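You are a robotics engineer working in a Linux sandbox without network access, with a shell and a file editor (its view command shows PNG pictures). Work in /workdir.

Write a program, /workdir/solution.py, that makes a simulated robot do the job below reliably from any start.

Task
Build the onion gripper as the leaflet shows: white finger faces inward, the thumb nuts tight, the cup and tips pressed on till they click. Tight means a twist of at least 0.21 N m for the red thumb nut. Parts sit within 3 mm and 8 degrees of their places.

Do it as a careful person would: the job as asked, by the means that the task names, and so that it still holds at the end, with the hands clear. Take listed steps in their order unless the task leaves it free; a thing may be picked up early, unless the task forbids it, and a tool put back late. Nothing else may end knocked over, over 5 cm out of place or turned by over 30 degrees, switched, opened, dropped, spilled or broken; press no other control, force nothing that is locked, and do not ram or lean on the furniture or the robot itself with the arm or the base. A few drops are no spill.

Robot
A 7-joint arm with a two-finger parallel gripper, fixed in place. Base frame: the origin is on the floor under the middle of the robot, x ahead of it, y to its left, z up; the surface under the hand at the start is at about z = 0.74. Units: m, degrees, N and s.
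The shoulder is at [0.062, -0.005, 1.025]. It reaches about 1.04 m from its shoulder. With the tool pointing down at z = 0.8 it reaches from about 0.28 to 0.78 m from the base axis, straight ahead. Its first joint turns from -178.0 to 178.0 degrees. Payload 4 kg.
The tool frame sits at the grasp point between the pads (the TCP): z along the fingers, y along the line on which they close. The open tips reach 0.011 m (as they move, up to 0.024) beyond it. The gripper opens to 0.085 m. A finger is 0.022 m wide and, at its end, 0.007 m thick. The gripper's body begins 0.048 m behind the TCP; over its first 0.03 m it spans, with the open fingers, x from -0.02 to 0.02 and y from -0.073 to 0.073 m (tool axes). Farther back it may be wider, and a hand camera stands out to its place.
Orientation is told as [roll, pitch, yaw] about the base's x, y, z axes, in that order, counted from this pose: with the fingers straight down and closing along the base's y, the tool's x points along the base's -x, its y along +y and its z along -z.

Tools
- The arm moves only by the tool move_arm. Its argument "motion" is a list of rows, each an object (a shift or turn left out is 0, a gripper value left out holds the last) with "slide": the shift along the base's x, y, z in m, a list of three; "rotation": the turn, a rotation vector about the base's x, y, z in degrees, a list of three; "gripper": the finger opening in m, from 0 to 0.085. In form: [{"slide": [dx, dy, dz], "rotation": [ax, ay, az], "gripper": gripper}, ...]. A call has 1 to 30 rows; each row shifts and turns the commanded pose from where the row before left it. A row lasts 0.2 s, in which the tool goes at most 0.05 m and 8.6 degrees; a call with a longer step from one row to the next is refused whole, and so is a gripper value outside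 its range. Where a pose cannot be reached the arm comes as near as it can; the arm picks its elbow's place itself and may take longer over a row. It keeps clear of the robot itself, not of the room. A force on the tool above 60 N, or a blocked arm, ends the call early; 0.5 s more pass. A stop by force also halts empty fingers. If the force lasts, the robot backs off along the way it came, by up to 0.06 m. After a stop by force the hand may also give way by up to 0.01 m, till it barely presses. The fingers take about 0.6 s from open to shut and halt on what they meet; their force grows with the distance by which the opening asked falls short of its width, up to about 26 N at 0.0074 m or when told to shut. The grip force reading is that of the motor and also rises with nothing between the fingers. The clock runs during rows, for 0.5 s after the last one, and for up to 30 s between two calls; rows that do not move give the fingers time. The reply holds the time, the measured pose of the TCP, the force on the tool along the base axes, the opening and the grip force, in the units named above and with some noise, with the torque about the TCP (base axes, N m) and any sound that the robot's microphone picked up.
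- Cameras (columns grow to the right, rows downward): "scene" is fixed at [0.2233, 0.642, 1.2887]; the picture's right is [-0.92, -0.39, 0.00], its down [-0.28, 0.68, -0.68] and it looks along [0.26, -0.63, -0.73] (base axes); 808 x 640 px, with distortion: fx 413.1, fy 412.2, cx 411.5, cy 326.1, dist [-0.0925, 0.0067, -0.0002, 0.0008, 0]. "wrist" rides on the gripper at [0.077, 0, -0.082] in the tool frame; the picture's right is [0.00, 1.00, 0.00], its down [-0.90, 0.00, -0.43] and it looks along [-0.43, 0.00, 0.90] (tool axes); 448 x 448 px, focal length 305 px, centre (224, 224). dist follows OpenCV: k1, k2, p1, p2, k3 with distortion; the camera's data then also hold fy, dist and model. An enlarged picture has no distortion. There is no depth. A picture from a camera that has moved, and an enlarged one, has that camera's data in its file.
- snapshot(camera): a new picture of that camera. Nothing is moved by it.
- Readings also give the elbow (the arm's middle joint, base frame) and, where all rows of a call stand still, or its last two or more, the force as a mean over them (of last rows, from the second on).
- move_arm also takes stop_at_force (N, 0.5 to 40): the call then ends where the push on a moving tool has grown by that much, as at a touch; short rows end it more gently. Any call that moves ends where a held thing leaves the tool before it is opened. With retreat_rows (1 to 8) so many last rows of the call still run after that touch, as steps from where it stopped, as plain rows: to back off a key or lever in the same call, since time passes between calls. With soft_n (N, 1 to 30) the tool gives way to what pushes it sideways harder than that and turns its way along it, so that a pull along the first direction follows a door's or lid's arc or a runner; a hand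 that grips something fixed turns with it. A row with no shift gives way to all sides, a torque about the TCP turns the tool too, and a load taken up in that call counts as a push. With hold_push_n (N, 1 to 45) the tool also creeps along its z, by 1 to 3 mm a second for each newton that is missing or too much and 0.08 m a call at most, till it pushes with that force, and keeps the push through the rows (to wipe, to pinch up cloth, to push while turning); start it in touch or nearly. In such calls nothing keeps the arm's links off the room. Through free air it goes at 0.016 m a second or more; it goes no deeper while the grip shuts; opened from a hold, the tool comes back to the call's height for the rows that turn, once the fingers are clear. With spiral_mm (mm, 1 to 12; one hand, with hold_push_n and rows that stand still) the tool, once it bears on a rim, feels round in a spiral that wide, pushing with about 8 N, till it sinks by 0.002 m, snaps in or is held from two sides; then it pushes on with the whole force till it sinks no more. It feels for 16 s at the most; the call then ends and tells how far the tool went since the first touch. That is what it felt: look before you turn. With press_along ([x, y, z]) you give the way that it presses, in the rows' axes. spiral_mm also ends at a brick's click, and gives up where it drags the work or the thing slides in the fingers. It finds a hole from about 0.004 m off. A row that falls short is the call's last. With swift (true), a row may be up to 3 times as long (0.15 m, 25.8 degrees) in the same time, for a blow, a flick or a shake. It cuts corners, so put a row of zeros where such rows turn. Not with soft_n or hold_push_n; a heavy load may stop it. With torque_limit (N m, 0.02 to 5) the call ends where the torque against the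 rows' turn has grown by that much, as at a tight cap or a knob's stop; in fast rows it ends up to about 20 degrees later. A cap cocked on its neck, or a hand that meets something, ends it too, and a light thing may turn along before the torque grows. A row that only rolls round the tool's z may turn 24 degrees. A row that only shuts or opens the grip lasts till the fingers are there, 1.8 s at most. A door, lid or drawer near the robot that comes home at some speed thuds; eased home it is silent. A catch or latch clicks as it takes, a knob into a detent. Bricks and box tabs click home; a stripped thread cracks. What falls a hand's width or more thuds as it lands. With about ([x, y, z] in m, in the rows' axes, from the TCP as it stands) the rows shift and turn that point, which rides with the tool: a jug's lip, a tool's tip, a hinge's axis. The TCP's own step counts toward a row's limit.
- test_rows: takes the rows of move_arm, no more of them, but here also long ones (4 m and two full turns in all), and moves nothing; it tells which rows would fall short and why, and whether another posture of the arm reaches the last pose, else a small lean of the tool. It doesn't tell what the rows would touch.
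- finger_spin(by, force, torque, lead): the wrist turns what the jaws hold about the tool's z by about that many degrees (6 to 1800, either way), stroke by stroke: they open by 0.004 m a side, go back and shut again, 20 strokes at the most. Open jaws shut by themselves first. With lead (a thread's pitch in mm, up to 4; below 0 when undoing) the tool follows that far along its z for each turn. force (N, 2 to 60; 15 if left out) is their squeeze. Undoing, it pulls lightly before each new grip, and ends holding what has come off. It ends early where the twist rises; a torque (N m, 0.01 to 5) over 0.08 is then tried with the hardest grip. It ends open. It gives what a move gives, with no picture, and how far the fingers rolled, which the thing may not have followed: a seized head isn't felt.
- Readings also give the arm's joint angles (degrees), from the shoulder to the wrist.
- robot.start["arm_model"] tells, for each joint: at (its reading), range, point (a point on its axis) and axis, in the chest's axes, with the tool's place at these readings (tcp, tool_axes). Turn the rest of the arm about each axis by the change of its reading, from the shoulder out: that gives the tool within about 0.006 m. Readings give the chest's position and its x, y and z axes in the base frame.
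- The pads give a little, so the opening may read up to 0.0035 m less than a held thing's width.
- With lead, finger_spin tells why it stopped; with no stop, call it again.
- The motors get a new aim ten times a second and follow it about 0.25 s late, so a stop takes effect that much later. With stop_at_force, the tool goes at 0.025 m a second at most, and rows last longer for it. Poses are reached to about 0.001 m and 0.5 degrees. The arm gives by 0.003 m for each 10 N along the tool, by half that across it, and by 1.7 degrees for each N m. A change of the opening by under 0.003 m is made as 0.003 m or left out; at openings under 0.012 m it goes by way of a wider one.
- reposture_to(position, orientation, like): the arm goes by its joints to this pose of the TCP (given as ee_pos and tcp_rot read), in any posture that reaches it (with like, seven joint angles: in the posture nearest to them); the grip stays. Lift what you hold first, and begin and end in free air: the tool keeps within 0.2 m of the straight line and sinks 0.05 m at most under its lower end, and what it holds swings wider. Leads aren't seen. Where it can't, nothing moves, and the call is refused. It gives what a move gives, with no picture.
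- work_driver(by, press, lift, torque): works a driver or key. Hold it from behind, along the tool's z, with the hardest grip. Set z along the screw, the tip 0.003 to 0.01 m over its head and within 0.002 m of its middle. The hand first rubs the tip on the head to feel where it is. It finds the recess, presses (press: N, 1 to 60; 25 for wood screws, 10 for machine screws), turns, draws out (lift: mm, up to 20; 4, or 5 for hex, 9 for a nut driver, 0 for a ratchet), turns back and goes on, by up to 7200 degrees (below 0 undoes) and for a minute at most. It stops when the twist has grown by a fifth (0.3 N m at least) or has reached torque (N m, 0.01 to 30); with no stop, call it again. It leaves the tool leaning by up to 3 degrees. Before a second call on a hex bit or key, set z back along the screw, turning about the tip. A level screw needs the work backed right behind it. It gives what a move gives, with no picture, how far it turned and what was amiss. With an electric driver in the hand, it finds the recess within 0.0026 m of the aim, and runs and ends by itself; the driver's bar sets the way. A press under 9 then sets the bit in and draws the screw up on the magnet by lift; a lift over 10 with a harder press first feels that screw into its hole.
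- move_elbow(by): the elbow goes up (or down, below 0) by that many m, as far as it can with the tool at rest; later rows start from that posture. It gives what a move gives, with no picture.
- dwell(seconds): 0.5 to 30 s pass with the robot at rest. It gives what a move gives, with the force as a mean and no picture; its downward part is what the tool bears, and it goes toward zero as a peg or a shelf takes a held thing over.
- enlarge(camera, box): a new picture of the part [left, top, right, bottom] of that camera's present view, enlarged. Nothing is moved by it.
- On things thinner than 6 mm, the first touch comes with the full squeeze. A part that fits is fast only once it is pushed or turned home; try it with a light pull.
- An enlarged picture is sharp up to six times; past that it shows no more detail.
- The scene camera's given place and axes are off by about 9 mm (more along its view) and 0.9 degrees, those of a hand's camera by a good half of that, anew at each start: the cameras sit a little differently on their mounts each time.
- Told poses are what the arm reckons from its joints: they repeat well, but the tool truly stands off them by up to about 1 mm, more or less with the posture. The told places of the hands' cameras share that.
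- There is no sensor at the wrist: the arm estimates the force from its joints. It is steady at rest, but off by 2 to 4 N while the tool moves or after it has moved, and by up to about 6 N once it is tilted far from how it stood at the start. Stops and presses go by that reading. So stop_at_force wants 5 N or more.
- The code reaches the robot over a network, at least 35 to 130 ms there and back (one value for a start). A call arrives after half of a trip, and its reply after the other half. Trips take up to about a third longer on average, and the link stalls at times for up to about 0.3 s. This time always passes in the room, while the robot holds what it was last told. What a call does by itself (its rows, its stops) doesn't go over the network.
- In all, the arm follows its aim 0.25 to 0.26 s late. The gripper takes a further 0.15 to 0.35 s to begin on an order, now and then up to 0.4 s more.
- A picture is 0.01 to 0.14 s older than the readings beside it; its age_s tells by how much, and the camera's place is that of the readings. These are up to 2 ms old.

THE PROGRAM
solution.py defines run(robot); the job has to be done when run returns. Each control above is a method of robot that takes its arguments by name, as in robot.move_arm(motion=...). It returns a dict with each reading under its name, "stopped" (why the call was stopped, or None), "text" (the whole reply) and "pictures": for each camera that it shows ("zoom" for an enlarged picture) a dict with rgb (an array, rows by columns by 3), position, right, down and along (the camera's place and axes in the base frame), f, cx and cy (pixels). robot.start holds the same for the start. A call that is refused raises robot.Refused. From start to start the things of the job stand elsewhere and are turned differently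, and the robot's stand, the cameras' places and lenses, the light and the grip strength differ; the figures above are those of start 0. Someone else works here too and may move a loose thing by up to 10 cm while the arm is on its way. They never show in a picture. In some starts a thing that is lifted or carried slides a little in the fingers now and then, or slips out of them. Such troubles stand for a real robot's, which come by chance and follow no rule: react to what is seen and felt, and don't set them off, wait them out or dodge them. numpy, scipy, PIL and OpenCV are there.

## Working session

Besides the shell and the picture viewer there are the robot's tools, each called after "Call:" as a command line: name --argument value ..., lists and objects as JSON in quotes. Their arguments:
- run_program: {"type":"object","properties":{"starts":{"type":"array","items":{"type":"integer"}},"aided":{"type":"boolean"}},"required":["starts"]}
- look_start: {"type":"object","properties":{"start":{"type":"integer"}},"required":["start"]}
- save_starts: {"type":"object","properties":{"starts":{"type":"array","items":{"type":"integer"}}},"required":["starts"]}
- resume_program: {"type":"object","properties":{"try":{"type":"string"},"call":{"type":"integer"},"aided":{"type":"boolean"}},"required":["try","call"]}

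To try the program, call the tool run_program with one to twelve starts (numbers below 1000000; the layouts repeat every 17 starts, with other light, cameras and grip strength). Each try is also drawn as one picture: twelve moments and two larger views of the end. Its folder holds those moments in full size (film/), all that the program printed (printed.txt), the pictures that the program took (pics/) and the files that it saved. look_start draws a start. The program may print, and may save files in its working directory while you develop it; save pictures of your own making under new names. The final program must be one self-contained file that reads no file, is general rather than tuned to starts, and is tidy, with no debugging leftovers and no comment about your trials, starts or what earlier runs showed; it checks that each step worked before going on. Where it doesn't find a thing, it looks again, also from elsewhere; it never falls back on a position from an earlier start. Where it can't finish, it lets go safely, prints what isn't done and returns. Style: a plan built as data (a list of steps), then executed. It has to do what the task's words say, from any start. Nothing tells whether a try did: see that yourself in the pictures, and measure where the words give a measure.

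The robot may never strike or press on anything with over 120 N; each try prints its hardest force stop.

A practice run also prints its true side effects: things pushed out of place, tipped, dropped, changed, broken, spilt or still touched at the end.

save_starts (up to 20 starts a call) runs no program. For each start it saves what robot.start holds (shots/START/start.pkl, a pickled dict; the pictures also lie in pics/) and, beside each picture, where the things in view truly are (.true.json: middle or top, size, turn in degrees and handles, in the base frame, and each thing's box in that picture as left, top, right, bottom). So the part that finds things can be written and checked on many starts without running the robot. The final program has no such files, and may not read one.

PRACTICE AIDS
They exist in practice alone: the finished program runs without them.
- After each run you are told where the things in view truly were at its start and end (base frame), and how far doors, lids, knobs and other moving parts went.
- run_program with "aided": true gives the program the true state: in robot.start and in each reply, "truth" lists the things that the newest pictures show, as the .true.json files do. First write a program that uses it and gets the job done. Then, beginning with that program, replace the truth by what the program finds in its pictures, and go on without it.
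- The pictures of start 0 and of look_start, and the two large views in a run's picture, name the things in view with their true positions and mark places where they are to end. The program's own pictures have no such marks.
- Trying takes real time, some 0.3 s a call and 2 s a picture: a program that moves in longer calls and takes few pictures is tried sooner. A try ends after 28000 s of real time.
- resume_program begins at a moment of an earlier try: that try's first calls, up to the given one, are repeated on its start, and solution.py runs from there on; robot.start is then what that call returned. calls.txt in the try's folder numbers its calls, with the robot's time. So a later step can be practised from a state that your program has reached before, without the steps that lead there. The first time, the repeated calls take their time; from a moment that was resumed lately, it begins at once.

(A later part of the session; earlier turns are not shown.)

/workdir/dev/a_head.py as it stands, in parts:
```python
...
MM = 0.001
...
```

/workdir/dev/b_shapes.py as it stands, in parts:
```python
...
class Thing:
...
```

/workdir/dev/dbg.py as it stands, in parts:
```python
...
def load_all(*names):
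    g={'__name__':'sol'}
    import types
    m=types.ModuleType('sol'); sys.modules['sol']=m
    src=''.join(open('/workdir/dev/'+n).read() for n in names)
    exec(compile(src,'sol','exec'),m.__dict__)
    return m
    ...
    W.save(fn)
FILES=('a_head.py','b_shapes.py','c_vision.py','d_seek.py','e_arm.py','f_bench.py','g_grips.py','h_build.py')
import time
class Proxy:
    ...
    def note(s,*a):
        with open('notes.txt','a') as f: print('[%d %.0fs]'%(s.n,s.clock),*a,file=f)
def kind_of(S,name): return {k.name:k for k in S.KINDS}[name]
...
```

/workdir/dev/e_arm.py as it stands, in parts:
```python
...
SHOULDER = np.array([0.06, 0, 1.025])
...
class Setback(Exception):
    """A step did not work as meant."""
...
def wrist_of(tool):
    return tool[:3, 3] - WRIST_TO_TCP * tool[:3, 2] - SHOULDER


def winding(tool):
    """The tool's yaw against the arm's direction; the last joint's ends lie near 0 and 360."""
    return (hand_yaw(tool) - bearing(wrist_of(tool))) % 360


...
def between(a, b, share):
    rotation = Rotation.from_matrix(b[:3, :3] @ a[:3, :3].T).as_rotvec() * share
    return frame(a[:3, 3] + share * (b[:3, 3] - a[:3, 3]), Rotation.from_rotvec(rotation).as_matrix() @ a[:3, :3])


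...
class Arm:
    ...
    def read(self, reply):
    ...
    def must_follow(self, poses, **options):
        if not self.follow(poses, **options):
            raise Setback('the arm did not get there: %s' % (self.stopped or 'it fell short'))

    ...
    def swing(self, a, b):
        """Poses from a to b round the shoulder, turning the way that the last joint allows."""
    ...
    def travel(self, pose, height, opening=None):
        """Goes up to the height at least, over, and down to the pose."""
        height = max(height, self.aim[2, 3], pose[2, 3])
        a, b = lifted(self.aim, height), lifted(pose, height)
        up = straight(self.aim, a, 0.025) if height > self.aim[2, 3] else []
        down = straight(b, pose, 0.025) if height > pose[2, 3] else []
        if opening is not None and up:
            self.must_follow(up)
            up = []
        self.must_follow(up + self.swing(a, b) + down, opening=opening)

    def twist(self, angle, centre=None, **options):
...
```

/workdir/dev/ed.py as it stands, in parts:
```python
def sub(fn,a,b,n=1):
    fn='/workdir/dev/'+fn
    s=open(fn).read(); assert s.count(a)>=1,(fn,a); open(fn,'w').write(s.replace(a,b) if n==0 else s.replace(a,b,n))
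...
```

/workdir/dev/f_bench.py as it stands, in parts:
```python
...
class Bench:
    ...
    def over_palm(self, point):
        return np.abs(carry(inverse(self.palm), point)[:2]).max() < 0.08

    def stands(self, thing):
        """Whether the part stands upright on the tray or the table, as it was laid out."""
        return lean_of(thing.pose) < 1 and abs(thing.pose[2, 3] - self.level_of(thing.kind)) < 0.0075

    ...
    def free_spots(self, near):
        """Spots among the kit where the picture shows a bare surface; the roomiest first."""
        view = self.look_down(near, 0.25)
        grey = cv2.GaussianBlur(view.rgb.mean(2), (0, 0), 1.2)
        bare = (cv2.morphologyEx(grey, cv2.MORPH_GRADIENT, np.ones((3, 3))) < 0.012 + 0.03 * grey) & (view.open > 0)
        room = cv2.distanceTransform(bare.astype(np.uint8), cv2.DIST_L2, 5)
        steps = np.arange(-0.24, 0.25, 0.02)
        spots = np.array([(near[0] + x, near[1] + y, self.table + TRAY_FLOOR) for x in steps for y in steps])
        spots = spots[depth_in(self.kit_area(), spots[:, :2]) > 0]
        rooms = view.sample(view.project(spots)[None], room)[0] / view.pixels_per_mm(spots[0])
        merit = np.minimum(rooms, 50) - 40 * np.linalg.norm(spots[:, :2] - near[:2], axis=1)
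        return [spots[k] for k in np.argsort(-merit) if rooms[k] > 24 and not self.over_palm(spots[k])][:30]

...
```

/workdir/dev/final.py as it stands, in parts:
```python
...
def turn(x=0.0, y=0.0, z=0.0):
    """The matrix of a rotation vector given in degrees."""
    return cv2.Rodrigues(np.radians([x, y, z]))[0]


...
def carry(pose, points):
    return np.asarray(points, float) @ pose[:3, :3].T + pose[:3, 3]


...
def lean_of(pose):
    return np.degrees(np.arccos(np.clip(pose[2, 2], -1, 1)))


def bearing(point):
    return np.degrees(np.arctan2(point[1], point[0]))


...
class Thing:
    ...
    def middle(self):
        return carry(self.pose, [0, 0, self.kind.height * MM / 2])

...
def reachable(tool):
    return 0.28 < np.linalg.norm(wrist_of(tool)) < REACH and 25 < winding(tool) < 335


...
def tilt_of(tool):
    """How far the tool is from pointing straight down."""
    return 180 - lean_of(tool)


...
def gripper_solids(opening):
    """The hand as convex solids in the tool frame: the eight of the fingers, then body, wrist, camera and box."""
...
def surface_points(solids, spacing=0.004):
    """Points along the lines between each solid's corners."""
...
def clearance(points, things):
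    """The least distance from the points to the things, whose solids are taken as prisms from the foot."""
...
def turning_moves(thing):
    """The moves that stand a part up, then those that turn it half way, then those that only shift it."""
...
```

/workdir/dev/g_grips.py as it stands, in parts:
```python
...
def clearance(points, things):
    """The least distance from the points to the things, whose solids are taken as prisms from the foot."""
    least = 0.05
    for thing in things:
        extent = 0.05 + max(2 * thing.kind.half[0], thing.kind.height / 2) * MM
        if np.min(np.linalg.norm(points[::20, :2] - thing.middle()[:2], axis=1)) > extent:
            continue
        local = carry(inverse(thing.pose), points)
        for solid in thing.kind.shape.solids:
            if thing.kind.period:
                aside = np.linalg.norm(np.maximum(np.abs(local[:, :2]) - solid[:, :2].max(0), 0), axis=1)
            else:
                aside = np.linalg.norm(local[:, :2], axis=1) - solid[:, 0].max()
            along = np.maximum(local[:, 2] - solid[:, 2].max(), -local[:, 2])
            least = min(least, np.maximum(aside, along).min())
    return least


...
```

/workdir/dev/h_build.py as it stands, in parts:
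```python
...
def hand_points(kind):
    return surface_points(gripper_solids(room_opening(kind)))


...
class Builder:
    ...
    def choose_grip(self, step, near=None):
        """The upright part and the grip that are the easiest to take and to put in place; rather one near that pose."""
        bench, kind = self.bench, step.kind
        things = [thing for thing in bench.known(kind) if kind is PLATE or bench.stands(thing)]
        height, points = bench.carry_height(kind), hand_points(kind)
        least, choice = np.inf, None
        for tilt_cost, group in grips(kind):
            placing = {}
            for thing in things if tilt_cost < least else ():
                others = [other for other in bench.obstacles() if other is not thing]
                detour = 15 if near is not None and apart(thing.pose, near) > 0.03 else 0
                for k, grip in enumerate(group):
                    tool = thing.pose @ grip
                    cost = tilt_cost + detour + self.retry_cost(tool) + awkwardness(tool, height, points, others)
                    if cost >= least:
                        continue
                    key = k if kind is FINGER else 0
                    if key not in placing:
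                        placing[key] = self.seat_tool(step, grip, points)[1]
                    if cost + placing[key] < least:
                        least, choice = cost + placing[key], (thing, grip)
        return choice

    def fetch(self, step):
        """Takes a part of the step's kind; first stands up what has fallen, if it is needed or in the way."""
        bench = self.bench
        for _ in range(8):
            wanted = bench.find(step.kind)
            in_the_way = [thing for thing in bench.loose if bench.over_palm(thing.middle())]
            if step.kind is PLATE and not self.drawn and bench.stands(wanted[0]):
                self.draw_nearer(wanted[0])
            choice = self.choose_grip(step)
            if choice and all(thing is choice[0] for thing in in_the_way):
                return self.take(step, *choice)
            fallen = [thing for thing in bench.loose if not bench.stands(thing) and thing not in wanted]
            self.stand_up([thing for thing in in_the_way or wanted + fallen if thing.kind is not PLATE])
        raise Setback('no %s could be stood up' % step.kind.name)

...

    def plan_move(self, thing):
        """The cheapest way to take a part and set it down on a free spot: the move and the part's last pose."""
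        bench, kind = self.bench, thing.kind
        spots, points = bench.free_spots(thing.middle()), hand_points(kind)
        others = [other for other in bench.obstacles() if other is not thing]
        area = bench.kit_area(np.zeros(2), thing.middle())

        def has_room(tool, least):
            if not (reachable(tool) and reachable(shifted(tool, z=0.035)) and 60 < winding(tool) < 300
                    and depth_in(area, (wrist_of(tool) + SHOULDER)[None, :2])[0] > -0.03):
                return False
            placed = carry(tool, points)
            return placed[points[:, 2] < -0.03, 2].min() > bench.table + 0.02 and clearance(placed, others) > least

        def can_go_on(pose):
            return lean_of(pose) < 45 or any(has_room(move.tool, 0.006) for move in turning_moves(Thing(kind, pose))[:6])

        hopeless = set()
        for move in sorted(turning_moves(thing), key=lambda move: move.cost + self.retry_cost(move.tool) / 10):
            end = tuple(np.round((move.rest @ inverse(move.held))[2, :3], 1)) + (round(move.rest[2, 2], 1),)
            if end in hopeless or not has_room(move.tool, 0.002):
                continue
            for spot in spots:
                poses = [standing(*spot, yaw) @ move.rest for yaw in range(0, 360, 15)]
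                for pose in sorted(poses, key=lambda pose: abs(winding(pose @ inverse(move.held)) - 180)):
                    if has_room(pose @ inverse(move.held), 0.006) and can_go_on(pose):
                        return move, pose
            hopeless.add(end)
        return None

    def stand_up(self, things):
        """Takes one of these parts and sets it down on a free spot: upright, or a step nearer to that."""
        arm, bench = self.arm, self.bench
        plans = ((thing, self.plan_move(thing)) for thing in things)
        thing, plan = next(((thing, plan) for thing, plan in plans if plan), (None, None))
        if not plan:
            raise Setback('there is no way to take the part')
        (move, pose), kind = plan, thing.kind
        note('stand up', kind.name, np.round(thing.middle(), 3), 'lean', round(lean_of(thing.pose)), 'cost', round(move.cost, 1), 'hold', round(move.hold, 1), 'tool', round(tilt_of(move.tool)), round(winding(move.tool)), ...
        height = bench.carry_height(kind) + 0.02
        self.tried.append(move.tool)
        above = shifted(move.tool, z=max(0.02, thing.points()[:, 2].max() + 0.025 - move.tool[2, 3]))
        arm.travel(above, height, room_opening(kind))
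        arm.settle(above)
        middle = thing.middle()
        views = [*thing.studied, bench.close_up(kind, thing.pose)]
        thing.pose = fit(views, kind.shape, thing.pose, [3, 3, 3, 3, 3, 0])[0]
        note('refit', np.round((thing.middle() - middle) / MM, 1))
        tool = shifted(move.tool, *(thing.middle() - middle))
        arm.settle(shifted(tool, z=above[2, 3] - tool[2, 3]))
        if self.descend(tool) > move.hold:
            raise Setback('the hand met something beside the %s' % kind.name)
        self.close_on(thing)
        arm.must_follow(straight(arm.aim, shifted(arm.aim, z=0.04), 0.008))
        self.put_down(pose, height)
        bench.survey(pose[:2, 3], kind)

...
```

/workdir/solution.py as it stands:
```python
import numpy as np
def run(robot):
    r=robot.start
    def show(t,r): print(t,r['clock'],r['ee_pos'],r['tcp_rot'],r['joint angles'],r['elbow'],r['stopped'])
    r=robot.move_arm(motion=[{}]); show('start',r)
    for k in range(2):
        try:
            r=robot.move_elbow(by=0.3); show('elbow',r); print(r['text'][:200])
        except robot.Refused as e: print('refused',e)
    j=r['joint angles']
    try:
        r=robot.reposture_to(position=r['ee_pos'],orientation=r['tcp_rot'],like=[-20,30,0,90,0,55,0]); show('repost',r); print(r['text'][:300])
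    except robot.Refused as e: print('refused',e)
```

Call:
resume_program --try "034_start9" --call 91

```text
start 9: the program ran to its end; ended at 132 s after 4 calls; force stops 0; side effects: none; picture: runs/036_start9/film.png
truly, at the start (base frame, m): gripper palm middle [0.537, 0.247, 0.774], turned -27.0 degrees; bellows finger middle [0.283, 0.491, 0.791], turned 100.0 degrees; bellows finger middle [0.383, 0.522, 0.791], turned -46.0 degrees; bellows finger middle [0.426, 0.477, 0.791], turned -46.0 degrees; bellows finger middle [0.469, 0.432, 0.791], turned -46.0 degrees; spacer sleeve middle [0.622, 0.11, 0.751], turned -45.0 degrees; spacer sleeve middle [0.666, 0.066, 0.751], turned -45.0 degrees; spacer sleeve middle [0.71, 0.007, 0.751], turned -134.0 degrees; spacer sleeve middle [0.752, -0.007, 0.751], turned -166.0 degrees; suction stem middle [0.339, 0.462, 0.775], turned 65.0 degrees; clamp plate middle [0.776, 0.132, 0.761], turned -45.0 degrees; red thumb nut middle [0.581, 0.069, 0.752], turned -45.0 degrees; finger tip middle [0.239, 0.471, 0.756], turned -46.0 degrees; red thumb nut middle [0.625, 0.025, 0.752], turned -45.0 degrees; finger tip middle [0.319, 0.548, 0.756], turned 10.0 degrees; red thumb nut middle [0.669, -0.018, 0.752], turned -45.0 degrees
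truly, at the end (base frame, m): gripper palm middle [0.537, 0.247, 0.774], turned -27.0 degrees; bellows finger middle [0.283, 0.491, 0.791], turned 100.0 degrees; bellows finger middle [0.383, 0.522, 0.791], turned -46.0 degrees; bellows finger middle [0.426, 0.477, 0.791], turned -46.0 degrees; bellows finger middle [0.469, 0.432, 0.791], turned -46.0 degrees; spacer sleeve middle [0.622, 0.11, 0.751], turned -45.0 degrees; spacer sleeve middle [0.666, 0.066, 0.751], turned -45.0 degrees; spacer sleeve middle [0.71, 0.007, 0.751], turned -134.0 degrees; spacer sleeve middle [0.796, 0.006, 0.751], turned -164.0 degrees; suction stem middle [0.536, 0.247, 0.795], turned 69.0 degrees; clamp plate middle [0.776, 0.132, 0.761], turned -45.0 degrees; red thumb nut middle [0.581, 0.069, 0.752], turned -45.0 degrees; finger tip middle [0.239, 0.471, 0.756], turned -46.0 degrees; red thumb nut middle [0.625, 0.025, 0.752], turned -45.0 degrees; finger tip middle [0.319, 0.548, 0.756], turned 10.0 degrees; red thumb nut middle [0.669, -0.018, 0.752], turned -45.0 degrees
start 127.4 [0.6014, 0.069, 1.0327] [0.0, 25.5, 172.2] [52.1, 23.7, 57.9, 95.2, -22.2, 47.3, 2.7] [0.1741, 0.1331, 1.4079] None
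elbow 129.2 [0.6015, 0.0691, 1.0329] [0.0, 25.5, 172.2] [36.2, 18.7, 33.0, 94.7, -5.4, 44.6, -11.6] [0.175, 0.0761, 1.4219] None
clock: 129.2
ee_pos: [0.6015, 0.0691, 1.0329]
tcp_rot: [0.0, 25.5, 172.2]
contact_force: [-1.1, 0.0, 0.3]
moment: [-0.01, 0.02, 0.03]
grip_width: 0.085
finger_force: 0.1
joint angles: [36.2, 18.7, 33.
elbow 130.0 [0.6014, 0.069, 1.0327] [0.0, 25.5, 172.2] [36.2, 18.7, 33.0, 94.7, -5.5, 44.6, -11.5] [0.175, 0.0761, 1.4219] None
clock: 130.0
ee_pos: [0.6014, 0.069, 1.0327]
tcp_rot: [0.0, 25.5, 172.2]
contact_force: [-1.1, -0.1, 0.4]
moment: [0.01, 0.02, 0.01]
grip_width: 0.085
finger_force: 0.0
joint angles: [36.2, 18.7, 33.0
repost 132.3 [0.6015, 0.069, 1.0323] [0.2, 25.6, 172.1] [9.2, 17.6, -3.7, 93.8, 14.0, 45.3, -28.2] [0.186, 0.0149, 1.4258] None
clock: 132.3
ee_pos: [0.6015, 0.069, 1.0323]
tcp_rot: [0.2, 25.6, 172.1]
contact_force: [-1.1, 0.9, -1.4]
moment: [-0.25, -0.11, -0.2]
grip_width: 0.085
finger_force: 0.0
joint angles: [9.2, 17.6, -3.7, 93.8, 14.0, 45.3, -28.2]
elbow: [0.186, 0.0149, 1.4258]
chest position: [-0.0, -0.0001, 1.0249]
c
```

```bash
cd /workdir; cat > dev/t21.py <<'E'
import pickle,numpy as np
from scipy.spatial.transform import Rotation as R
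m=pickle.load(open('/workdir/shots/9/start.pkl','rb'))['arm_model']
def fk(q):
    T=np.eye(4)
    for a,p,x,v in zip(m['at'],m['point'],m['axis'],q):
        r=R.from_rotvec(np.array(x)/np.linalg.norm(x)*np.radians(v-a)).as_matrix(); M=np.eye(4); M[:3,:3]=r; M[:3,3]=p-r@p; T=T@M
    return T[:3,:3]@m['tcp']+T[:3,3]+[0,0,1.025]
for a,b in (([52.1,23.7,57.9,95.2,-22.2,47.3,2.7],[9.2,17.6,-3.7,93.8,14,45.3,-28.2]),([130.3,-18.3,154.2,94.7,-.5,44.4,19.7],[-39.5,18.2,-16.2,93.7,-3.8,44.3,19.9]),([108.2,-26.8,118.2,95.4,25.8,47.4,-2.8],[-28,17.5,0,93.7,-10,44.3,25])):
    a,b=np.array(a),np.array(b)
    print(np.round([fk(a+(b-a)*s) for s in np.linspace(0,1,5)],3))
E
python3 dev/t21.py
```

```text
[[0.602 0.069 1.034]
 [0.596 0.064 1.014]
 [0.594 0.063 1.007]
 [0.596 0.065 1.014]
 [0.602 0.069 1.033]]
[[ 0.565 -0.209  1.034]
 [ 0.552 -0.216  1.159]
 [ 0.552 -0.197  1.191]
 [ 0.568 -0.195  1.116]
 [ 0.564 -0.208  1.034]]
[[ 0.564 -0.208  1.033]
 [ 0.537 -0.221  1.169]
 [ 0.534 -0.201  1.204]
 [ 0.556 -0.2    1.137]
 [ 0.563 -0.224  1.034]]
```

```bash
cd /workdir; python3 - <<'E'
import sys; sys.path.insert(0,'/workdir/dev')
from ed import *
sub('dev/e_arm.py','''        if opening is not None and up:
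            self.must_follow(up)
            up = []
        self.must_follow(up + self.swing(a, b) + down, opening=opening)
''','''        wandered = height > SHOULDER[2] - 0.02 and abs(self.reply['joint angles'][2]) > 35
        if opening is not None or wandered:
            self.must_follow(up)
            up = []
        if wandered:
            self.centre_elbow()
        self.must_follow(up + self.swing(a, b) + down, opening=opening)

    def centre_elbow(self):
        """Brings the elbow back over the arm's line, so that the first joint keeps its room to turn."""
        _, shoulder, _, elbow, _, wrist, _ = self.reply['joint angles']
        like = [bearing(wrist_of(self.tool)), abs(shoulder), 0, elbow, 0, wrist, winding(self.tool) - 180]
        self.read(self.robot.reposture_to(position=self.reply['ee_pos'], orientation=self.reply['tcp_rot'], like=like))
        note('centred', self.reply['joint angles'], np.round(like))
        self.aim = self.tool.copy()
''')
E
cat dev/ed.py; grep -n "j1\|" runs/034_start0/notes.txt | tail -32 | cut -c1-200
```

```text
def sub(fn,a,b,n=1):
    fn='/workdir/dev/'+fn
    s=open(fn).read(); assert s.count(a)>=1,(fn,a); open(fn,'w').write(s.replace(a,b) if n==0 else s.replace(a,b,n))
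def between(fn,a,b,new):
    fn='/workdir/dev/'+fn
    s=open(fn).read(); i=s.index(a); j=s.index(b,i) if b else len(s); open(fn,'w').write(s[:i]+new+s[j:])
21:[65 94s] guess nut 0.23 [0.484 0.599 0.758]
22:[65 94s] guess tip 0.18 [0.522 0.588 0.756]
23:[70 105s] SETBACK stem in there is no way to take the part [0.262 0.377 1.033]
24:[70 105s] STATE setback70.pkl call 70
25:[76 112s] guess stem 0.77 [0.367 0.494 0.76 ]
26:[84 123s] studied stem [359.1 462.  758.6] lean 106 -95 0.89
27:[84 123s] guess finger 0.94 [0.34  0.448 0.76 ]
28:[91 138s] studied finger [292.5 433.4 758.6] lean 96 -166 0.76
29:[91 138s] guess nut 0.0 [0.063 0.187 0.758]
30:[95 147s] SETBACK stem in there is no way to take the part [0.262 0.377 1.033]
31:[95 147s] STATE setback95.pkl call 95
32:[101 154s] guess stem 0.77 [0.368 0.494 0.76 ]
33:[108 166s] studied stem [359.2 461.7 758.5] lean 106 -96 0.92
34:[108 166s] guess finger 0.94 [0.34  0.448 0.76 ]
35:[117 183s] studied finger [292.5 433.6 758.5] lean 96 -166 0.75
36:[117 183s] guess nut 0.0 [0.201 0.521 0.758]
37:[123 195s] SETBACK stem in there is no way to take the part [0.262 0.377 1.032]
38:[123 195s] STATE setback123.pkl call 123
39:[129 202s] guess stem 0.77 [0.368 0.494 0.76 ]
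40:[137 214s] studied stem [359.1 461.7 758.8] lean 106 -95 0.92
41:[137 214s] guess finger 0.94 [0.339 0.448 0.76 ]
42:[143 230s] studied finger [292.4 433.7 757.8] lean 96 -166 0.74
43:[143 230s] guess nut 0.0 [0.204 0.523 0.758]
44:[148 241s] SETBACK stem in there is no way to take the part [0.262 0.378 1.033]
45:[148 241s] STATE setback148.pkl call 148
46:[154 247s] guess stem 0.78 [0.368 0.494 0.76 ]
47:[162 259s] studied stem [359.1 461.6 758.8] lean 107 -95 0.76
48:[162 259s] guess finger 0.93 [0.339 0.448 0.76 ]
49:[170 275s] studied finger [292.4 433.5 758.4] lean 97 -166 0.64
50:[170 275s] guess nut 0.0 [0.205 0.523 0.758]
51:[175 287s] SETBACK stem in there is no way to take the part [0.262 0.377 1.033]
52:[176 288s] STATE state02.pkl call 176Traceback (most recent call last):
  File "<stdin>", line 3, in <module>
  File "/workdir/dev/ed.py", line 3, in sub
    s=open(fn).read(); assert s.count(a)>=1,(fn,a); open(fn,'w').write(s.replace(a,b) if n==0 else s.replace(a,b,n))
      ~~~~^^^^
FileNotFoundError: [Errno 2] No such file or directory: '/workdir/dev/dev/e_arm.py'
```

View /workdir/runs/034_start0/film.png

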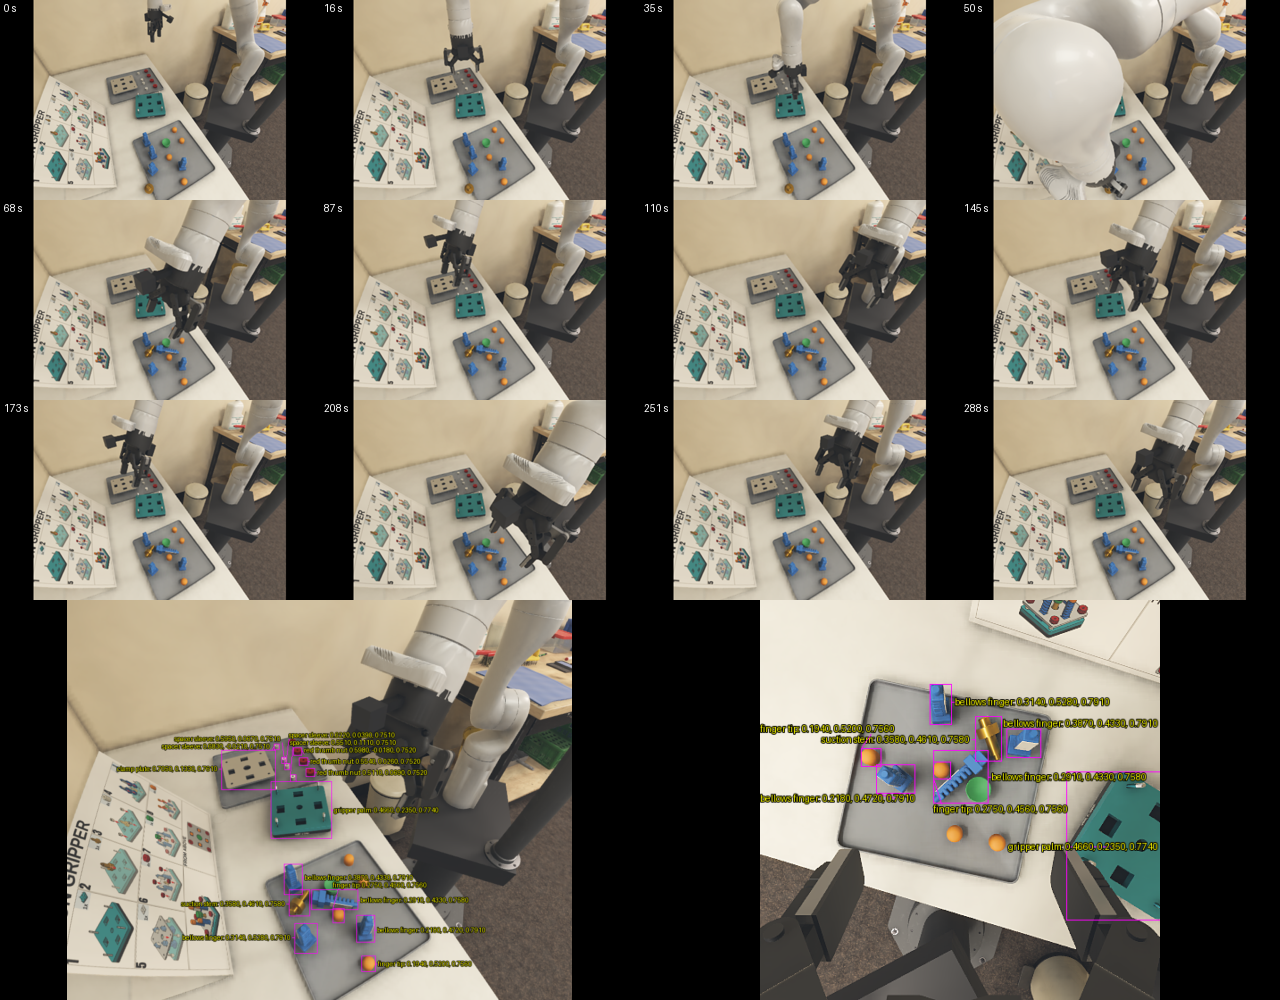

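```bash
cd /workdir; python3 - <<'E'
import sys; sys.path.insert(0,'/workdir/dev')
from ed import *
sub('e_arm.py','''        if opening is not None and up:
            self.must_follow(up)
            up = []
        self.must_follow(up + self.swing(a, b) + down, opening=opening)
''','''        wandered = height > SHOULDER[2] - 0.02 and abs(self.reply['joint angles'][2]) > 35
        if opening is not None or wandered:
            self.must_follow(up)
            up = []
        if wandered:
            self.centre_elbow()
        self.must_follow(up + self.swing(a, b) + down, opening=opening)

    def centre_elbow(self):
        """Brings the elbow back over the arm's line, so that the first joint keeps its room to turn."""
        _, shoulder, _, elbow, _, wrist, _ = self.reply['joint angles']
        like = [bearing(wrist_of(self.tool)), abs(shoulder), 0, elbow, 0, wrist, winding(self.tool) - 180]
        self.read(self.robot.reposture_to(position=self.reply['ee_pos'], orientation=self.reply['tcp_rot'], like=like))
        note('centred', self.reply['joint angles'], np.round(like))
        self.aim = self.tool.copy()
''')
sub('h_build.py','''            fallen = [thing for thing in bench.loose if not bench.stands(thing) and thing not in wanted]
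            self.stand_up([thing for thing in in_the_way or wanted + fallen if thing.kind is not PLATE])
''','''            self.stand_up(in_the_way or wanted)
''')
between('h_build.py','    def plan_move(self, thing):','        others = [other for other','''    def plan_move(self, thing, spots):
        """The cheapest way to take a part and set it down on one of the spots: the move and the part's last pose."""
        bench, kind = self.bench, thing.kind
        points = hand_points(kind)
''')
between('h_build.py','    def stand_up(self, things):','        note(\'stand up\'','''    def plan_among(self, things):
        """A move for one of these parts or, if none can be taken, for a neighbour that may hem them in."""
        def distance(point):
            return min(np.linalg.norm(point - thing.middle()) for thing in things)

        spots = self.bench.free_spots(things[0].middle())
        for thing in sorted(self.bench.loose, key=lambda thing: distance(thing.middle())):
            if thing.kind is not PLATE and distance(thing.middle()) < 0.12:
                plan = self.plan_move(thing, [spot for spot in spots if thing in things or distance(spot) > 0.11][:30])
                if plan:
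                    return thing, *plan
        raise Setback('there is no way to take the part')

    def stand_up(self, things):
        """Sets one of these parts, or a neighbour, down on a free spot: upright, or a step nearer to that."""
        arm, bench = self.arm, self.bench
        thing, move, pose = self.plan_among(things)
        kind = thing.kind
''')
sub('f_bench.py',"not self.over_palm(spots[k])][:30]","not self.over_palm(spots[k])]")
E
sed -n '/def plan_move/,/def put_down/p' dev/h_build.py; ls runs/034_start0/*.pkl; cp dev/sol_dev.py solution.py
echo "{'state':'/workdir/runs/034_start0/setback70.pkl','recover':1,'until':3}" > dev/cfg.txt
```

```text
    def plan_move(self, thing, spots):
        """The cheapest way to take a part and set it down on one of the spots: the move and the part's last pose."""
        bench, kind = self.bench, thing.kind
        points = hand_points(kind)
        others = [other for other in bench.obstacles() if other is not thing]
        area = bench.kit_area(np.zeros(2), thing.middle())

        def has_room(tool, least):
            if not (reachable(tool) and reachable(shifted(tool, z=0.035)) and 60 < winding(tool) < 300
                    and depth_in(area, (wrist_of(tool) + SHOULDER)[None, :2])[0] > -0.03):
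                return False
            placed = carry(tool, points)
            return placed[points[:, 2] < -0.03, 2].min() > bench.table + 0.02 and clearance(placed, others) > least

        def can_go_on(pose):
            return lean_of(pose) < 45 or any(has_room(move.tool, 0.006) for move in turning_moves(Thing(kind, pose))[:6])

        hopeless = set()
        for move in sorted(turning_moves(thing), key=lambda move: move.cost + self.retry_cost(move.tool) / 10):
            end = tuple(np.round((move.rest @ inverse(move.held))[2, :3], 1)) + (round(move.rest[2, 2], 1),)
            if end in hopeless or not has_room(move.tool, 0.002):
                continue
            for spot in spots:
                poses = [standing(*spot, yaw) @ move.rest for yaw in range(0, 360, 15)]
                for pose in sorted(poses, key=lambda pose: abs(winding(pose @ inverse(move.held)) - 180)):
                    if has_room(pose @ inverse(move.held), 0.006) and can_go_on(pose):
                        return move, pose
            hopeless.add(end)
        return None

    def plan_among(self, things):
        """A move for one of these parts or, if none can be taken, for a neighbour that may hem them in."""
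        def distance(point):
            return min(np.linalg.norm(point - thing.middle()) for thing in things)

        spots = self.bench.free_spots(things[0].middle())
        for thing in sorted(self.bench.loose, key=lambda thing: distance(thing.middle())):
            if thing.kind is not PLATE and distance(thing.middle()) < 0.12:
                plan = self.plan_move(thing, [spot for spot in spots if thing in things or distance(spot) > 0.11][:30])
                if plan:
                    return thing, *plan
        raise Setback('there is no way to take the part')

    def stand_up(self, things):
        """Sets one of these parts, or a neighbour, down on a free spot: upright, or a step nearer to that."""
        arm, bench = self.arm, self.bench
        thing, move, pose = self.plan_among(things)
        kind = thing.kind
        note('stand up', kind.name, np.round(thing.middle(), 3), 'lean', round(lean_of(thing.pose)), 'cost', round(move.cost, 1), 'hold', round(move.hold, 1), 'tool', round(tilt_of(move.tool)), round(winding(move.tool)), '->', np.round(pose[:3, 3], 3), round(lean_of(pose)), round(tilt_of(pose @ inverse(move.held))), round(winding(pose @ inverse(move.held))))
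        height = bench.carry_height(kind) + 0.02
        self.tried.append(move.tool)
        above = shifted(move.tool, z=max(0.02, thing.points()[:, 2].max() + 0.025 - move.tool[2, 3]))
        arm.travel(above, height, room_opening(kind))
        arm.settle(above)
        middle = thing.middle()
        views = [*thing.studied, bench.close_up(kind, thing.pose)]
        thing.pose = fit(views, kind.shape, thing.pose, [3, 3, 3, 3, 3, 0])[0]
        note('refit', np.round((thing.middle() - middle) / MM, 1))
        tool = shifted(move.tool, *(thing.middle() - middle))
        arm.settle(shifted(tool, z=above[2, 3] - tool[2, 3]))
        if self.descend(tool) > move.hold:
            raise Setback('the hand met something beside the %s' % kind.name)
        self.close_on(thing)
        arm.must_follow(straight(arm.aim, shifted(arm.aim, z=0.04), 0.008))
        self.put_down(pose, height)
        bench.survey(pose[:2, 3], kind)

    def put_down(self, pose, height):
runs/034_start0/setback123.pkl
runs/034_start0/setback148.pkl
runs/034_start0/setback44.pkl
runs/034_start0/setback70.pkl
runs/034_start0/setback95.pkl
runs/034_start0/state01.pkl
runs/034_start0/state02.pkl
```

Call:
resume_program --try "034_start0" --call 70

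```text
start 0: the program ran to its end; ended at 580 s after 266 calls; force stops 0; side effects: none; picture: runs/037_start0/film.png
truly, at the start (base frame, m): gripper palm middle [0.466, 0.235, 0.774], turned -60.0 degrees; bellows finger middle [0.314, 0.528, 0.791], turned 67.0 degrees; bellows finger middle [0.218, 0.472, 0.791], turned -65.0 degrees; bellows finger middle [0.34, 0.473, 0.791], turned -40.0 degrees; bellows finger middle [0.387, 0.433, 0.791], turned -40.0 degrees; spacer sleeve middle [0.551, 0.111, 0.751], turned -45.0 degrees; spacer sleeve middle [0.595, 0.067, 0.751], turned -45.0 degrees; spacer sleeve middle [0.622, 0.039, 0.751], turned -150.0 degrees; spacer sleeve middle [0.683, -0.021, 0.751], turned -45.0 degrees; suction stem middle [0.301, 0.589, 0.771], turned -46.0 degrees; clamp plate middle [0.705, 0.133, 0.761], turned -45.0 degrees; red thumb nut middle [0.511, 0.069, 0.752], turned -45.0 degrees; finger tip middle [0.276, 0.455, 0.756], turned 131.0 degrees; red thumb nut middle [0.554, 0.026, 0.752], turned -45.0 degrees; finger tip middle [0.194, 0.52, 0.756], turned -85.0 degrees; red thumb nut middle [0.598, -0.018, 0.752], turned -45.0 degrees
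truly, at the end (base frame, m): gripper palm middle [0.466, 0.235, 0.774], turned -60.0 degrees; bellows finger middle [0.418, 0.341, 0.787], turned 45.0 degrees; bellows finger middle [0.218, 0.472, 0.791], turned -65.0 degrees; bellows finger middle [0.291, 0.433, 0.758], turned 14.0 degrees; bellows finger middle [0.459, 0.383, 0.787], turned -135.0 degrees; spacer sleeve middle [0.551, 0.111, 0.751], turned -45.0 degrees; spacer sleeve middle [0.595, 0.067, 0.751], turned -45.0 degrees; spacer sleeve middle [0.622, 0.039, 0.751], turned -150.0 degrees; spacer sleeve middle [0.683, -0.021, 0.751], turned -45.0 degrees; suction stem middle [0.358, 0.461, 0.758], turned 0.0 degrees; clamp plate middle [0.705, 0.133, 0.761], turned -45.0 degrees; finger tip middle [0.275, 0.456, 0.756], turned 132.0 degrees; red thumb nut middle [0.554, 0.026, 0.752], turned -45.0 degrees; finger tip middle [0.194, 0.52, 0.756], turned -85.0 degrees; red thumb nut middle [0.598, -0.018, 0.752], turned -45.0 degrees; finger tip middle [0.249, 0.367, 0.756], turned -40.0 degrees
stem in: there is no way to take the part
stem in: there is no way to take the part
stem in: there is no way to take the part
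stem in: there is no way to take the part
stem in: there is no way to take the part
stem in: there is no way to take the part
GAVE UP at stem in
real 362 cpu 165
```

```bash
cd /workdir; cut -c1-170 runs/037_start0/notes.txt | head -60; ls runs/037_start0/film | tail -4
```

```text
[70 0s] STATE state01.pkl call 70
[70 0s] ===== stem in
[70 0s] STATE setback70.pkl call 70
[75 110s] guess stem 0.76 [0.367 0.494 0.76 ]
[83 121s] studied stem [359.1 461.7 758.4] lean 106 -96 0.94
[83 121s] guess finger 0.94 [0.34  0.448 0.76 ]
[85 131s] centred [33.4, 16.6, -5.0, 94.9, -9.1, 45.0, 24.3] [37. 19.  0. 96.  0. 50. 20.]
[93 140s] studied finger [292.4 433.5 758.3] lean 97 -166 0.68
[93 140s] guess nut 0.0 [0.197 0.235 0.758]
[96 148s] stand up finger [0.389 0.433 0.791] lean 0 cost -28.0 hold 7.0 tool 0 270 -> [0.459 0.382 0.744] 0 0 181
[99 154s] refit [-0.6 -0.3  0.4]
[103 160s] gripped finger 0.0165 25.9 lean 0.2
[114 180s] guess finger 0.93 [0.459 0.386 0.744]
[121 193s] centred [39.2, -5.0, -3.9, 119.7, -1.4, 39.9, 1.8] [ 44.   8.   0. 121.   0.  40.   1.]
[123 195s] studied finger [460.6 382.9 787.4] lean 0 0 0.92
[123 195s] guess stem 0.87 [0.359 0.495 0.76 ]
[130 209s] studied stem [359.  461.7 758.4] lean 106 -96 0.95
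[130 209s] guess nut 0.23 [0.611 0.423 0.758]
[133 215s] stand up cup [0.309 0.407 0.759] lean 0 cost -28.0 hold 7.0 tool 0 211 -> [0.259 0.542 0.744] 0 0 140
[140 223s] refit [-0.6 -0.2  0.2]
[143 227s] gripped cup 0.0333 25.9 lean 0.1
[154 247s] guess cup 0.99 [0.259 0.545 0.744]
[162 258s] studied cup [259.7 542.  759. ] lean 0 0 0.89
[162 258s] guess stem 0.83 [0.368 0.489 0.76 ]
[169 269s] studied stem [359.3 461.4 758.8] lean 106 -96 0.92
[169 269s] guess finger 0.92 [0.339 0.444 0.76 ]
[171 278s] centred [32.4, 16.0, -5.3, 95.8, -10.1, 44.8, 25.5] [37. 18.  0. 97.  0. 50. 21.]
[179 287s] studied finger [292.6 433.7 758.6] lean 96 -166 0.74
[179 287s] guess nut 0.0 [0.061 0.351 0.758]
[182 296s] stand up finger [0.315 0.528 0.791] lean 0 cost -28.0 hold 7.0 tool 0 182 -> [0.419 0.341 0.744] 0 0 181
[189 308s] refit [-0.5  0.   0.3]
[193 314s] gripped finger 0.0165 26.3 lean 0.2
[203 333s] guess finger 0.73 [0.418 0.344 0.744]
[210 344s] studied finger [419.2 341.6 787.3] lean 0 0 0.92
[210 344s] guess stem 0.82 [0.358 0.495 0.76 ]
[211 353s] centred [12.8, 10.1, -9.4, 103.8, -11.2, 43.2, 28.8] [ 21.  12.   0. 106.   0.  48.  23.]
[218 361s] studied stem [359.  461.7 758.5] lean 106 -96 0.94
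[218 361s] guess nut 0.0 [0.221 0.151 0.758]
[221 368s] SETBACK stem in there is no way to take the part [0.324 0.407 1.033]
[221 368s] STATE setback221.pkl call 221
[227 378s] guess stem 0.82 [0.359 0.496 0.76 ]
[235 390s] studied stem [359.  461.5 758. ] lean 106 -96 0.88
[235 390s] guess nut 0.0 [0.22  0.151 0.758]
[238 396s] SETBACK stem in there is no way to take the part [0.324 0.408 1.033]
[238 396s] STATE setback238.pkl call 238
[243 406s] guess stem 0.8 [0.36  0.494 0.76 ]
[252 417s] studied stem [359.  461.7 757.8] lean 106 -95 0.92
[252 417s] guess finger 0.96 [0.338 0.447 0.76 ]
[259 432s] studied finger [292.6 433.7 758.4] lean 96 -166 0.8
[259 432s] guess nut 0.0 [0.125 0.217 0.758]
[261 442s] centred [32.6, 9.8, -7.0, 104.2, -12.1, 43.5, 29.8] [ 39.  11.   0. 106.   0.  47.  23.]
[263 443s] SETBACK stem in there is no way to take the part [0.324 0.408 1.033]
[263 443s] STATE setback263.pkl call 263
[268 454s] guess stem 0.83 [0.36  0.495 0.76 ]
[276 464s] studied stem [359.2 461.7 758.4] lean 106 -96 0.92
[276 464s] guess finger 0.97 [0.338 0.447 0.76 ]
[284 478s] studied finger [292.6 433.6 758.6] lean 96 -166 0.78
[284 478s] guess nut 0.0 [0.125 0.218 0.758]
[287 485s] SETBACK stem in there is no way to take the part [0.324 0.409 1.033]
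[287 485s] STATE setback287.pkl call 287
08_304s.png
09_384s.png
10_478s.png
11_580s.png
```

View /workdir/runs/037_start0/film.png

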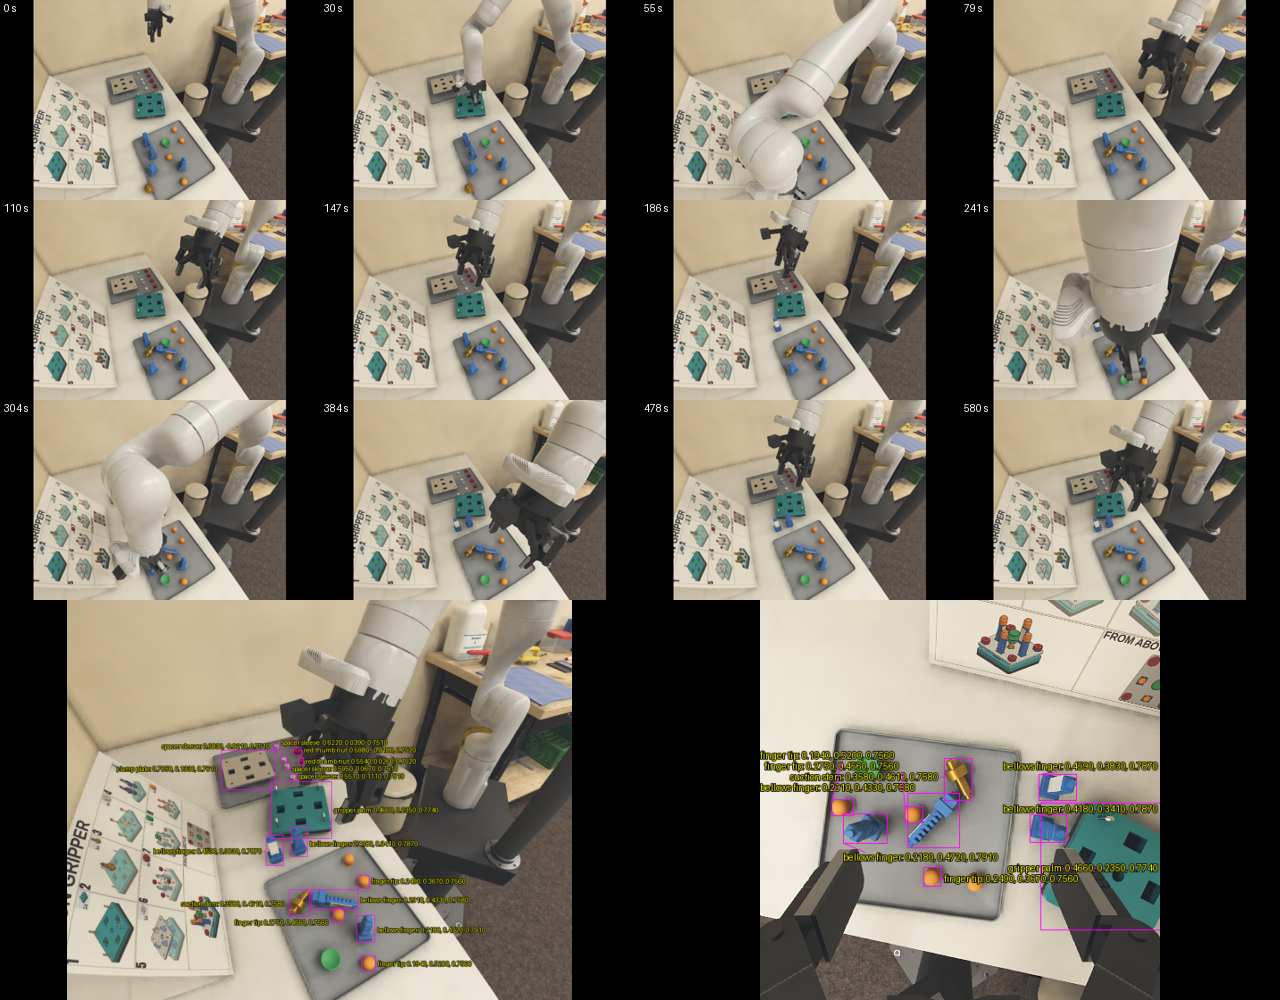

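```bash
cd /workdir; sed -n '/^@dataclass/,$p' dev/b_shapes.py | tail -75; cat > dev/t22.py <<'E'
import sys; sys.path.insert(0,'/workdir/dev')
from dbg import *
S=load_all(*FILES)
from sol import *
d=pickle.load(open('/workdir/runs/037_start0/setback263.pkl','rb'))
L=[Thing(kind_of(S,n),p) for n,p,_ in d['loose']]
for t in L:
    print(t.kind.name,np.round(t.middle(),3),round(lean_of(t.pose)))
for t in L:
    if np.linalg.norm(t.middle()[:2]-[0.33,0.45])>0.09: continue
    others=[o for o in L if o is not t]
    for extra in (14,8,4):
        pts=surface_points(gripper_solids((t.kind.width+extra)*MM))
        res=[]
        for m in turning_moves(t):
            if reachable(m.tool) and 60<winding(m.tool)<300:
                res.append((round(clearance(carry(m.tool,pts),others)/MM,1),round(m.cost),round(tilt_of(m.tool))))
        print(t.kind.name,extra,len(res),sorted(res,reverse=True)[:5])
E
python3 dev/t22.py
```

```text
    height: float
    radius: float                 # of its footprint, round the rectangle `half`
    half: tuple = (0, 0)
    period: float = 0             # it looks the same after a turn by this angle; 0: round
    width: float = 0              # between the pads
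    tips: float = 0               # the height of the fingertips in the grip
    waist: tuple = (0, 0)         # where it may be gripped from the side
    rights: float = 0             # let go at this lean, it still drops onto its foot


PALM = Kind('palm', 1, Shape(
    'teal', [oblong(150, 150, 36, corner=8)], [(0.5, 36, 18, 34), (0.5, 36, 66, 74), (-1, 36, 110, 120)],
    fourfold(oblong(21, 27, 36, x=50)) + [circle(8.5, 36)]), 36, 8, (67, 67), 90)
STEM = Kind('stem', 1, Shape(
    'brass', [lathe((6.5, 0), (7.5, 1), (7.5, 12)), lathe((16, 12), (16, 26)), lathe((8, 26), (8, 54)),
              lathe((5, 54), (5, 60.8), (3.8, 62))],
    [(0.7, 24, 9, 14), (0.3, 54, 0, 6), (-0.7, 20, 22, 26)],
    rims=[circle(16, 26), circle(8, 54), circle(3.8, 62), circle(6.5, 0)], mirrors=True),
    62, 16, width=16, tips=39, waist=(43, 54))
SLEEVE = Kind('sleeve', 4, Shape(
    'white', [lathe((8, 0.3), (8, 14))], [(1, 14, 4.5, 7), (-0.5, 14, 0, 2.5), (-0.5, 12, 11, 14)],
    patches=[circle(8.2, 14)], rims=[circle(radius, z) for radius in (7.6, 3.52) for z in (0, 14)], mirrors=True),
    14, 8, width=16, tips=3.5, waist=(0, 14), rights=30)
FINGER = Kind('finger', 4, Shape(
    'blue', [block(25, 19, 0, 12, 1), np.vstack([block(32, 26, 13, 25, 2), block(30, 24, 12, 26, 1)]),
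             np.vstack([oblong(21.6, 16.6, 26, corner=2), oblong(19.4, 14.4, 84.5, corner=2),
                        oblong(17.4, 12.4, 85.5, corner=1)]), lathe((5, 85), (5, 92.8), (3.8, 94))],
    [(0.6, 24, 9, 13), (0.4, 88, 0, 6), (-0.7, 20, 25, 29)],
    patches=[np.vstack([oblong(19, 1, 38, y=-9), oblong(19, 1, 84, y=-8)])]),
    94, 3, (13, 10), 180, width=20, tips=62, waist=(50, 66))
PLATE = Kind('plate', 1, Shape(
    'grey', [oblong(150, 150, 6, corner=8)], [(1, 6, 15, 36), (-1, 6, 0, 9)],
    rims=fourfold(oblong(19.6, 24.6, 6, x=50)) + fourfold(circle(3.75, 6, 58, 58)) + [circle(11.75, 6)],
    mirrors=True),
    6, 8, (67, 67), 90, width=63.25, tips=-5)
NUT = Kind('nut', 4, Shape(
    'red', [lathe((8, 0), (8, 4)), lathe((13.55, 4), (13.55, 16))], [(1, 16, 5, 12), (-0.7, 12, 19, 23)],
    [circle(3.3, 16), circle(3.3, 0)], rims=[circle(8, 0)]),
    16, 14, width=27, tips=5, waist=(4, 16), rights=20)
CUP = Kind('cup', 1, Shape(
    'green', [lathe((13.1, 0), (13.1, 9)), lathe((12.5, 10), (16.5, 13.6), (12.5, 17)),
              lathe((12.5, 17.3), (16.5, 20.8), (12.5, 24.3)), lathe((12.5, 23.5), (17.5, 29), (17.5, 29.5))],
    [(1, 27, 0, 14), (-0.7, 22, 23, 27)], [circle(5.5, 0)], rims=[circle(13.1, 0)]),
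    30, 17.5, width=35, tips=8, waist=(12, 29), rights=20)
TIP = Kind('tip', 4, Shape(
    'orange', [lathe((11.6, 0), (11.6, 15.5), (10.8, 18.5), (9.2, 21), (5.5, 23), (1, 23.8))],
    [(1, 14, 0, 10), (-0.7, 12, 16, 20)], [circle(5.4, 0)]),
    24, 11.6, width=23, tips=6, waist=(0, 16), rights=30)

STUD = Kind('stud', 4, Shape(
    'grey', [lathe((3, 36), (3, 67.2), (2.2, 68))], [], rims=[circle(2.2, 68)], mirrors=True, above=57), 68, 3)
PALM_LIT = replace(PALM.shape, solids=[block(150, 150, 24, 36, 8)])     # its look where the light falls on its side
STEM_TOP = replace(STEM, shape=replace(STEM.shape, solids=STEM.shape.solids[2:], above=34))
FINGER_TOP = replace(FINGER, shape=replace(FINGER.shape, solids=FINGER.shape.solids[2:], rims=[circle(3.8, 94)],
                                           above=45))
KINDS = (STEM, SLEEVE, FINGER, PLATE, NUT, CUP, TIP)
CORNERS = [(58, 58), (-58, 58), (-58, -58), (58, -58)]

TRAY_FLOOR = 4 * MM               # above the table
TRAY_RIM = 10 * MM
RAIL_TOP = 18 * MM


@dataclass(eq=False)
class Thing:
    kind: Kind
    pose: np.ndarray
    studied: list = ()            # close views of it from three sides, if it has had them

    def middle(self):
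        return carry(self.pose, [0, 0, self.kind.height * MM / 2])

    def points(self):
        return carry(self.pose, np.vstack(self.kind.shape.solids))

tip [0.276 0.456 0.756] 0
tip [0.25  0.367 0.756] 0
tip [0.297 0.327 0.756] 0
cup [0.26  0.542 0.759] 0
finger [0.461 0.383 0.787] 0
finger [0.419 0.342 0.787] 0
finger [0.219 0.472 0.791] 0
tip [0.196 0.521 0.756] 0
stem [0.359 0.462 0.758] 106
finger [0.293 0.434 0.758] 96
tip 14 1180 [(np.float64(0.0), 202, 48), (np.float64(0.0), 202, 48), (np.float64(0.0), 202, 48), (np.float64(0.0), 202, 48), (np.float64(0.0), 202, 48)]
tip 8 1180 [(np.float64(0.8), 172, 0), (np.float64(0.8), 172, 0), (np.float64(0.8), -8, 0), (np.float64(0.8), -8, 0), (np.float64(0.8), -16, 0)]
tip 4 1180 [(np.float64(1.4), 172, 0), (np.float64(1.4), 172, 0), (np.float64(1.4), -8, 0), (np.float64(1.4), -8, 0), (np.float64(1.4), -16, 0)]
stem 14 15 [(np.float64(0.0), 210, 48), (np.float64(0.0), 203, 42), (np.float64(0.0), 198, 36), (np.float64(0.0), 196, 36), (np.float64(0.0), 192, 30)]
stem 8 15 [(np.float64(0.0), 210, 48), (np.float64(0.0), 203, 42), (np.float64(0.0), 198, 36), (np.float64(0.0), 196, 36), (np.float64(0.0), 192, 30)]
stem 4 15 [(np.float64(0.0), 210, 48), (np.float64(0.0), 203, 42), (np.float64(0.0), 198, 36), (np.float64(0.0), 196, 36), (np.float64(0.0), 192, 30)]
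finger 14 24 [(np.float64(-9.5), 187, 36), (np.float64(-9.6), 187, 36), (np.float64(-9.6), 182, 30), (np.float64(-9.7), 199, 48), (np.float64(-9.7), 199, 48)]
finger 8 24 [(np.float64(-9.5), 173, 12), (np.float64(-9.6), 172, 6), (np.float64(-9.7), 199, 48), (np.float64(-9.7), 187, 36), (np.float64(-9.7), 182, 30)]
finger 4 24 [(np.float64(-9.2), 173, 12), (np.float64(-9.3), 172, 6), (np.float64(-9.5), 172, 0), (np.float64(-9.6), 193, 42), (np.float64(-9.6), 193, 42)]
```

```bash
cd /workdir; python3 - <<'E'
import sys; sys.path.insert(0,'/workdir/dev')
from ed import *
sub('g_grips.py','''                aside = np.linalg.norm(np.maximum(np.abs(local[:, :2]) - solid[:, :2].max(0), 0), axis=1)
''','''                beyond = np.abs(local[:, :2]) - solid[:, :2].max(0)
                aside = np.linalg.norm(np.maximum(beyond, 0), axis=1) + np.minimum(beyond.max(1), 0)
''')
E
python3 dev/t22.py | tail -9 | sed 's/np.float64//g'
```

```text
tip 14 1180 [((-0.0), 172, 0), ((-0.0), 172, 0), ((-0.0), -8, 0), ((-0.0), -8, 0), ((-0.0), -16, 0)]
tip 8 1180 [((0.8), 172, 0), ((0.8), 172, 0), ((0.8), -8, 0), ((0.8), -8, 0), ((0.8), -16, 0)]
tip 4 1180 [((1.4), 172, 0), ((1.4), 172, 0), ((1.4), -8, 0), ((1.4), -8, 0), ((1.4), -16, 0)]
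stem 14 15 [((-9.9), 172, 0), ((-10.0), 192, 30), ((-10.0), 182, 18), ((-10.1), 210, 48), ((-10.1), 187, 24)]
stem 8 15 [((-7.6), 173, 6), ((-7.8), 176, 12), ((-8.0), 181, 18), ((-8.2), 182, 18), ((-8.3), 196, 36)]
stem 4 15 [((-5.7), 173, 6), ((-5.9), 176, 12), ((-6.1), 181, 18), ((-6.5), 174, 6), ((-6.6), 186, 24)]
finger 14 24 [((-9.5), 187, 36), ((-9.6), 187, 36), ((-9.6), 182, 30), ((-9.7), 199, 48), ((-9.7), 199, 48)]
finger 8 24 [((-9.5), 173, 12), ((-9.6), 172, 6), ((-9.7), 199, 48), ((-9.7), 187, 36), ((-9.7), 182, 30)]
finger 4 24 [((-9.2), 173, 12), ((-9.3), 172, 6), ((-9.5), 172, 0), ((-9.6), 193, 42), ((-9.6), 193, 42)]
```

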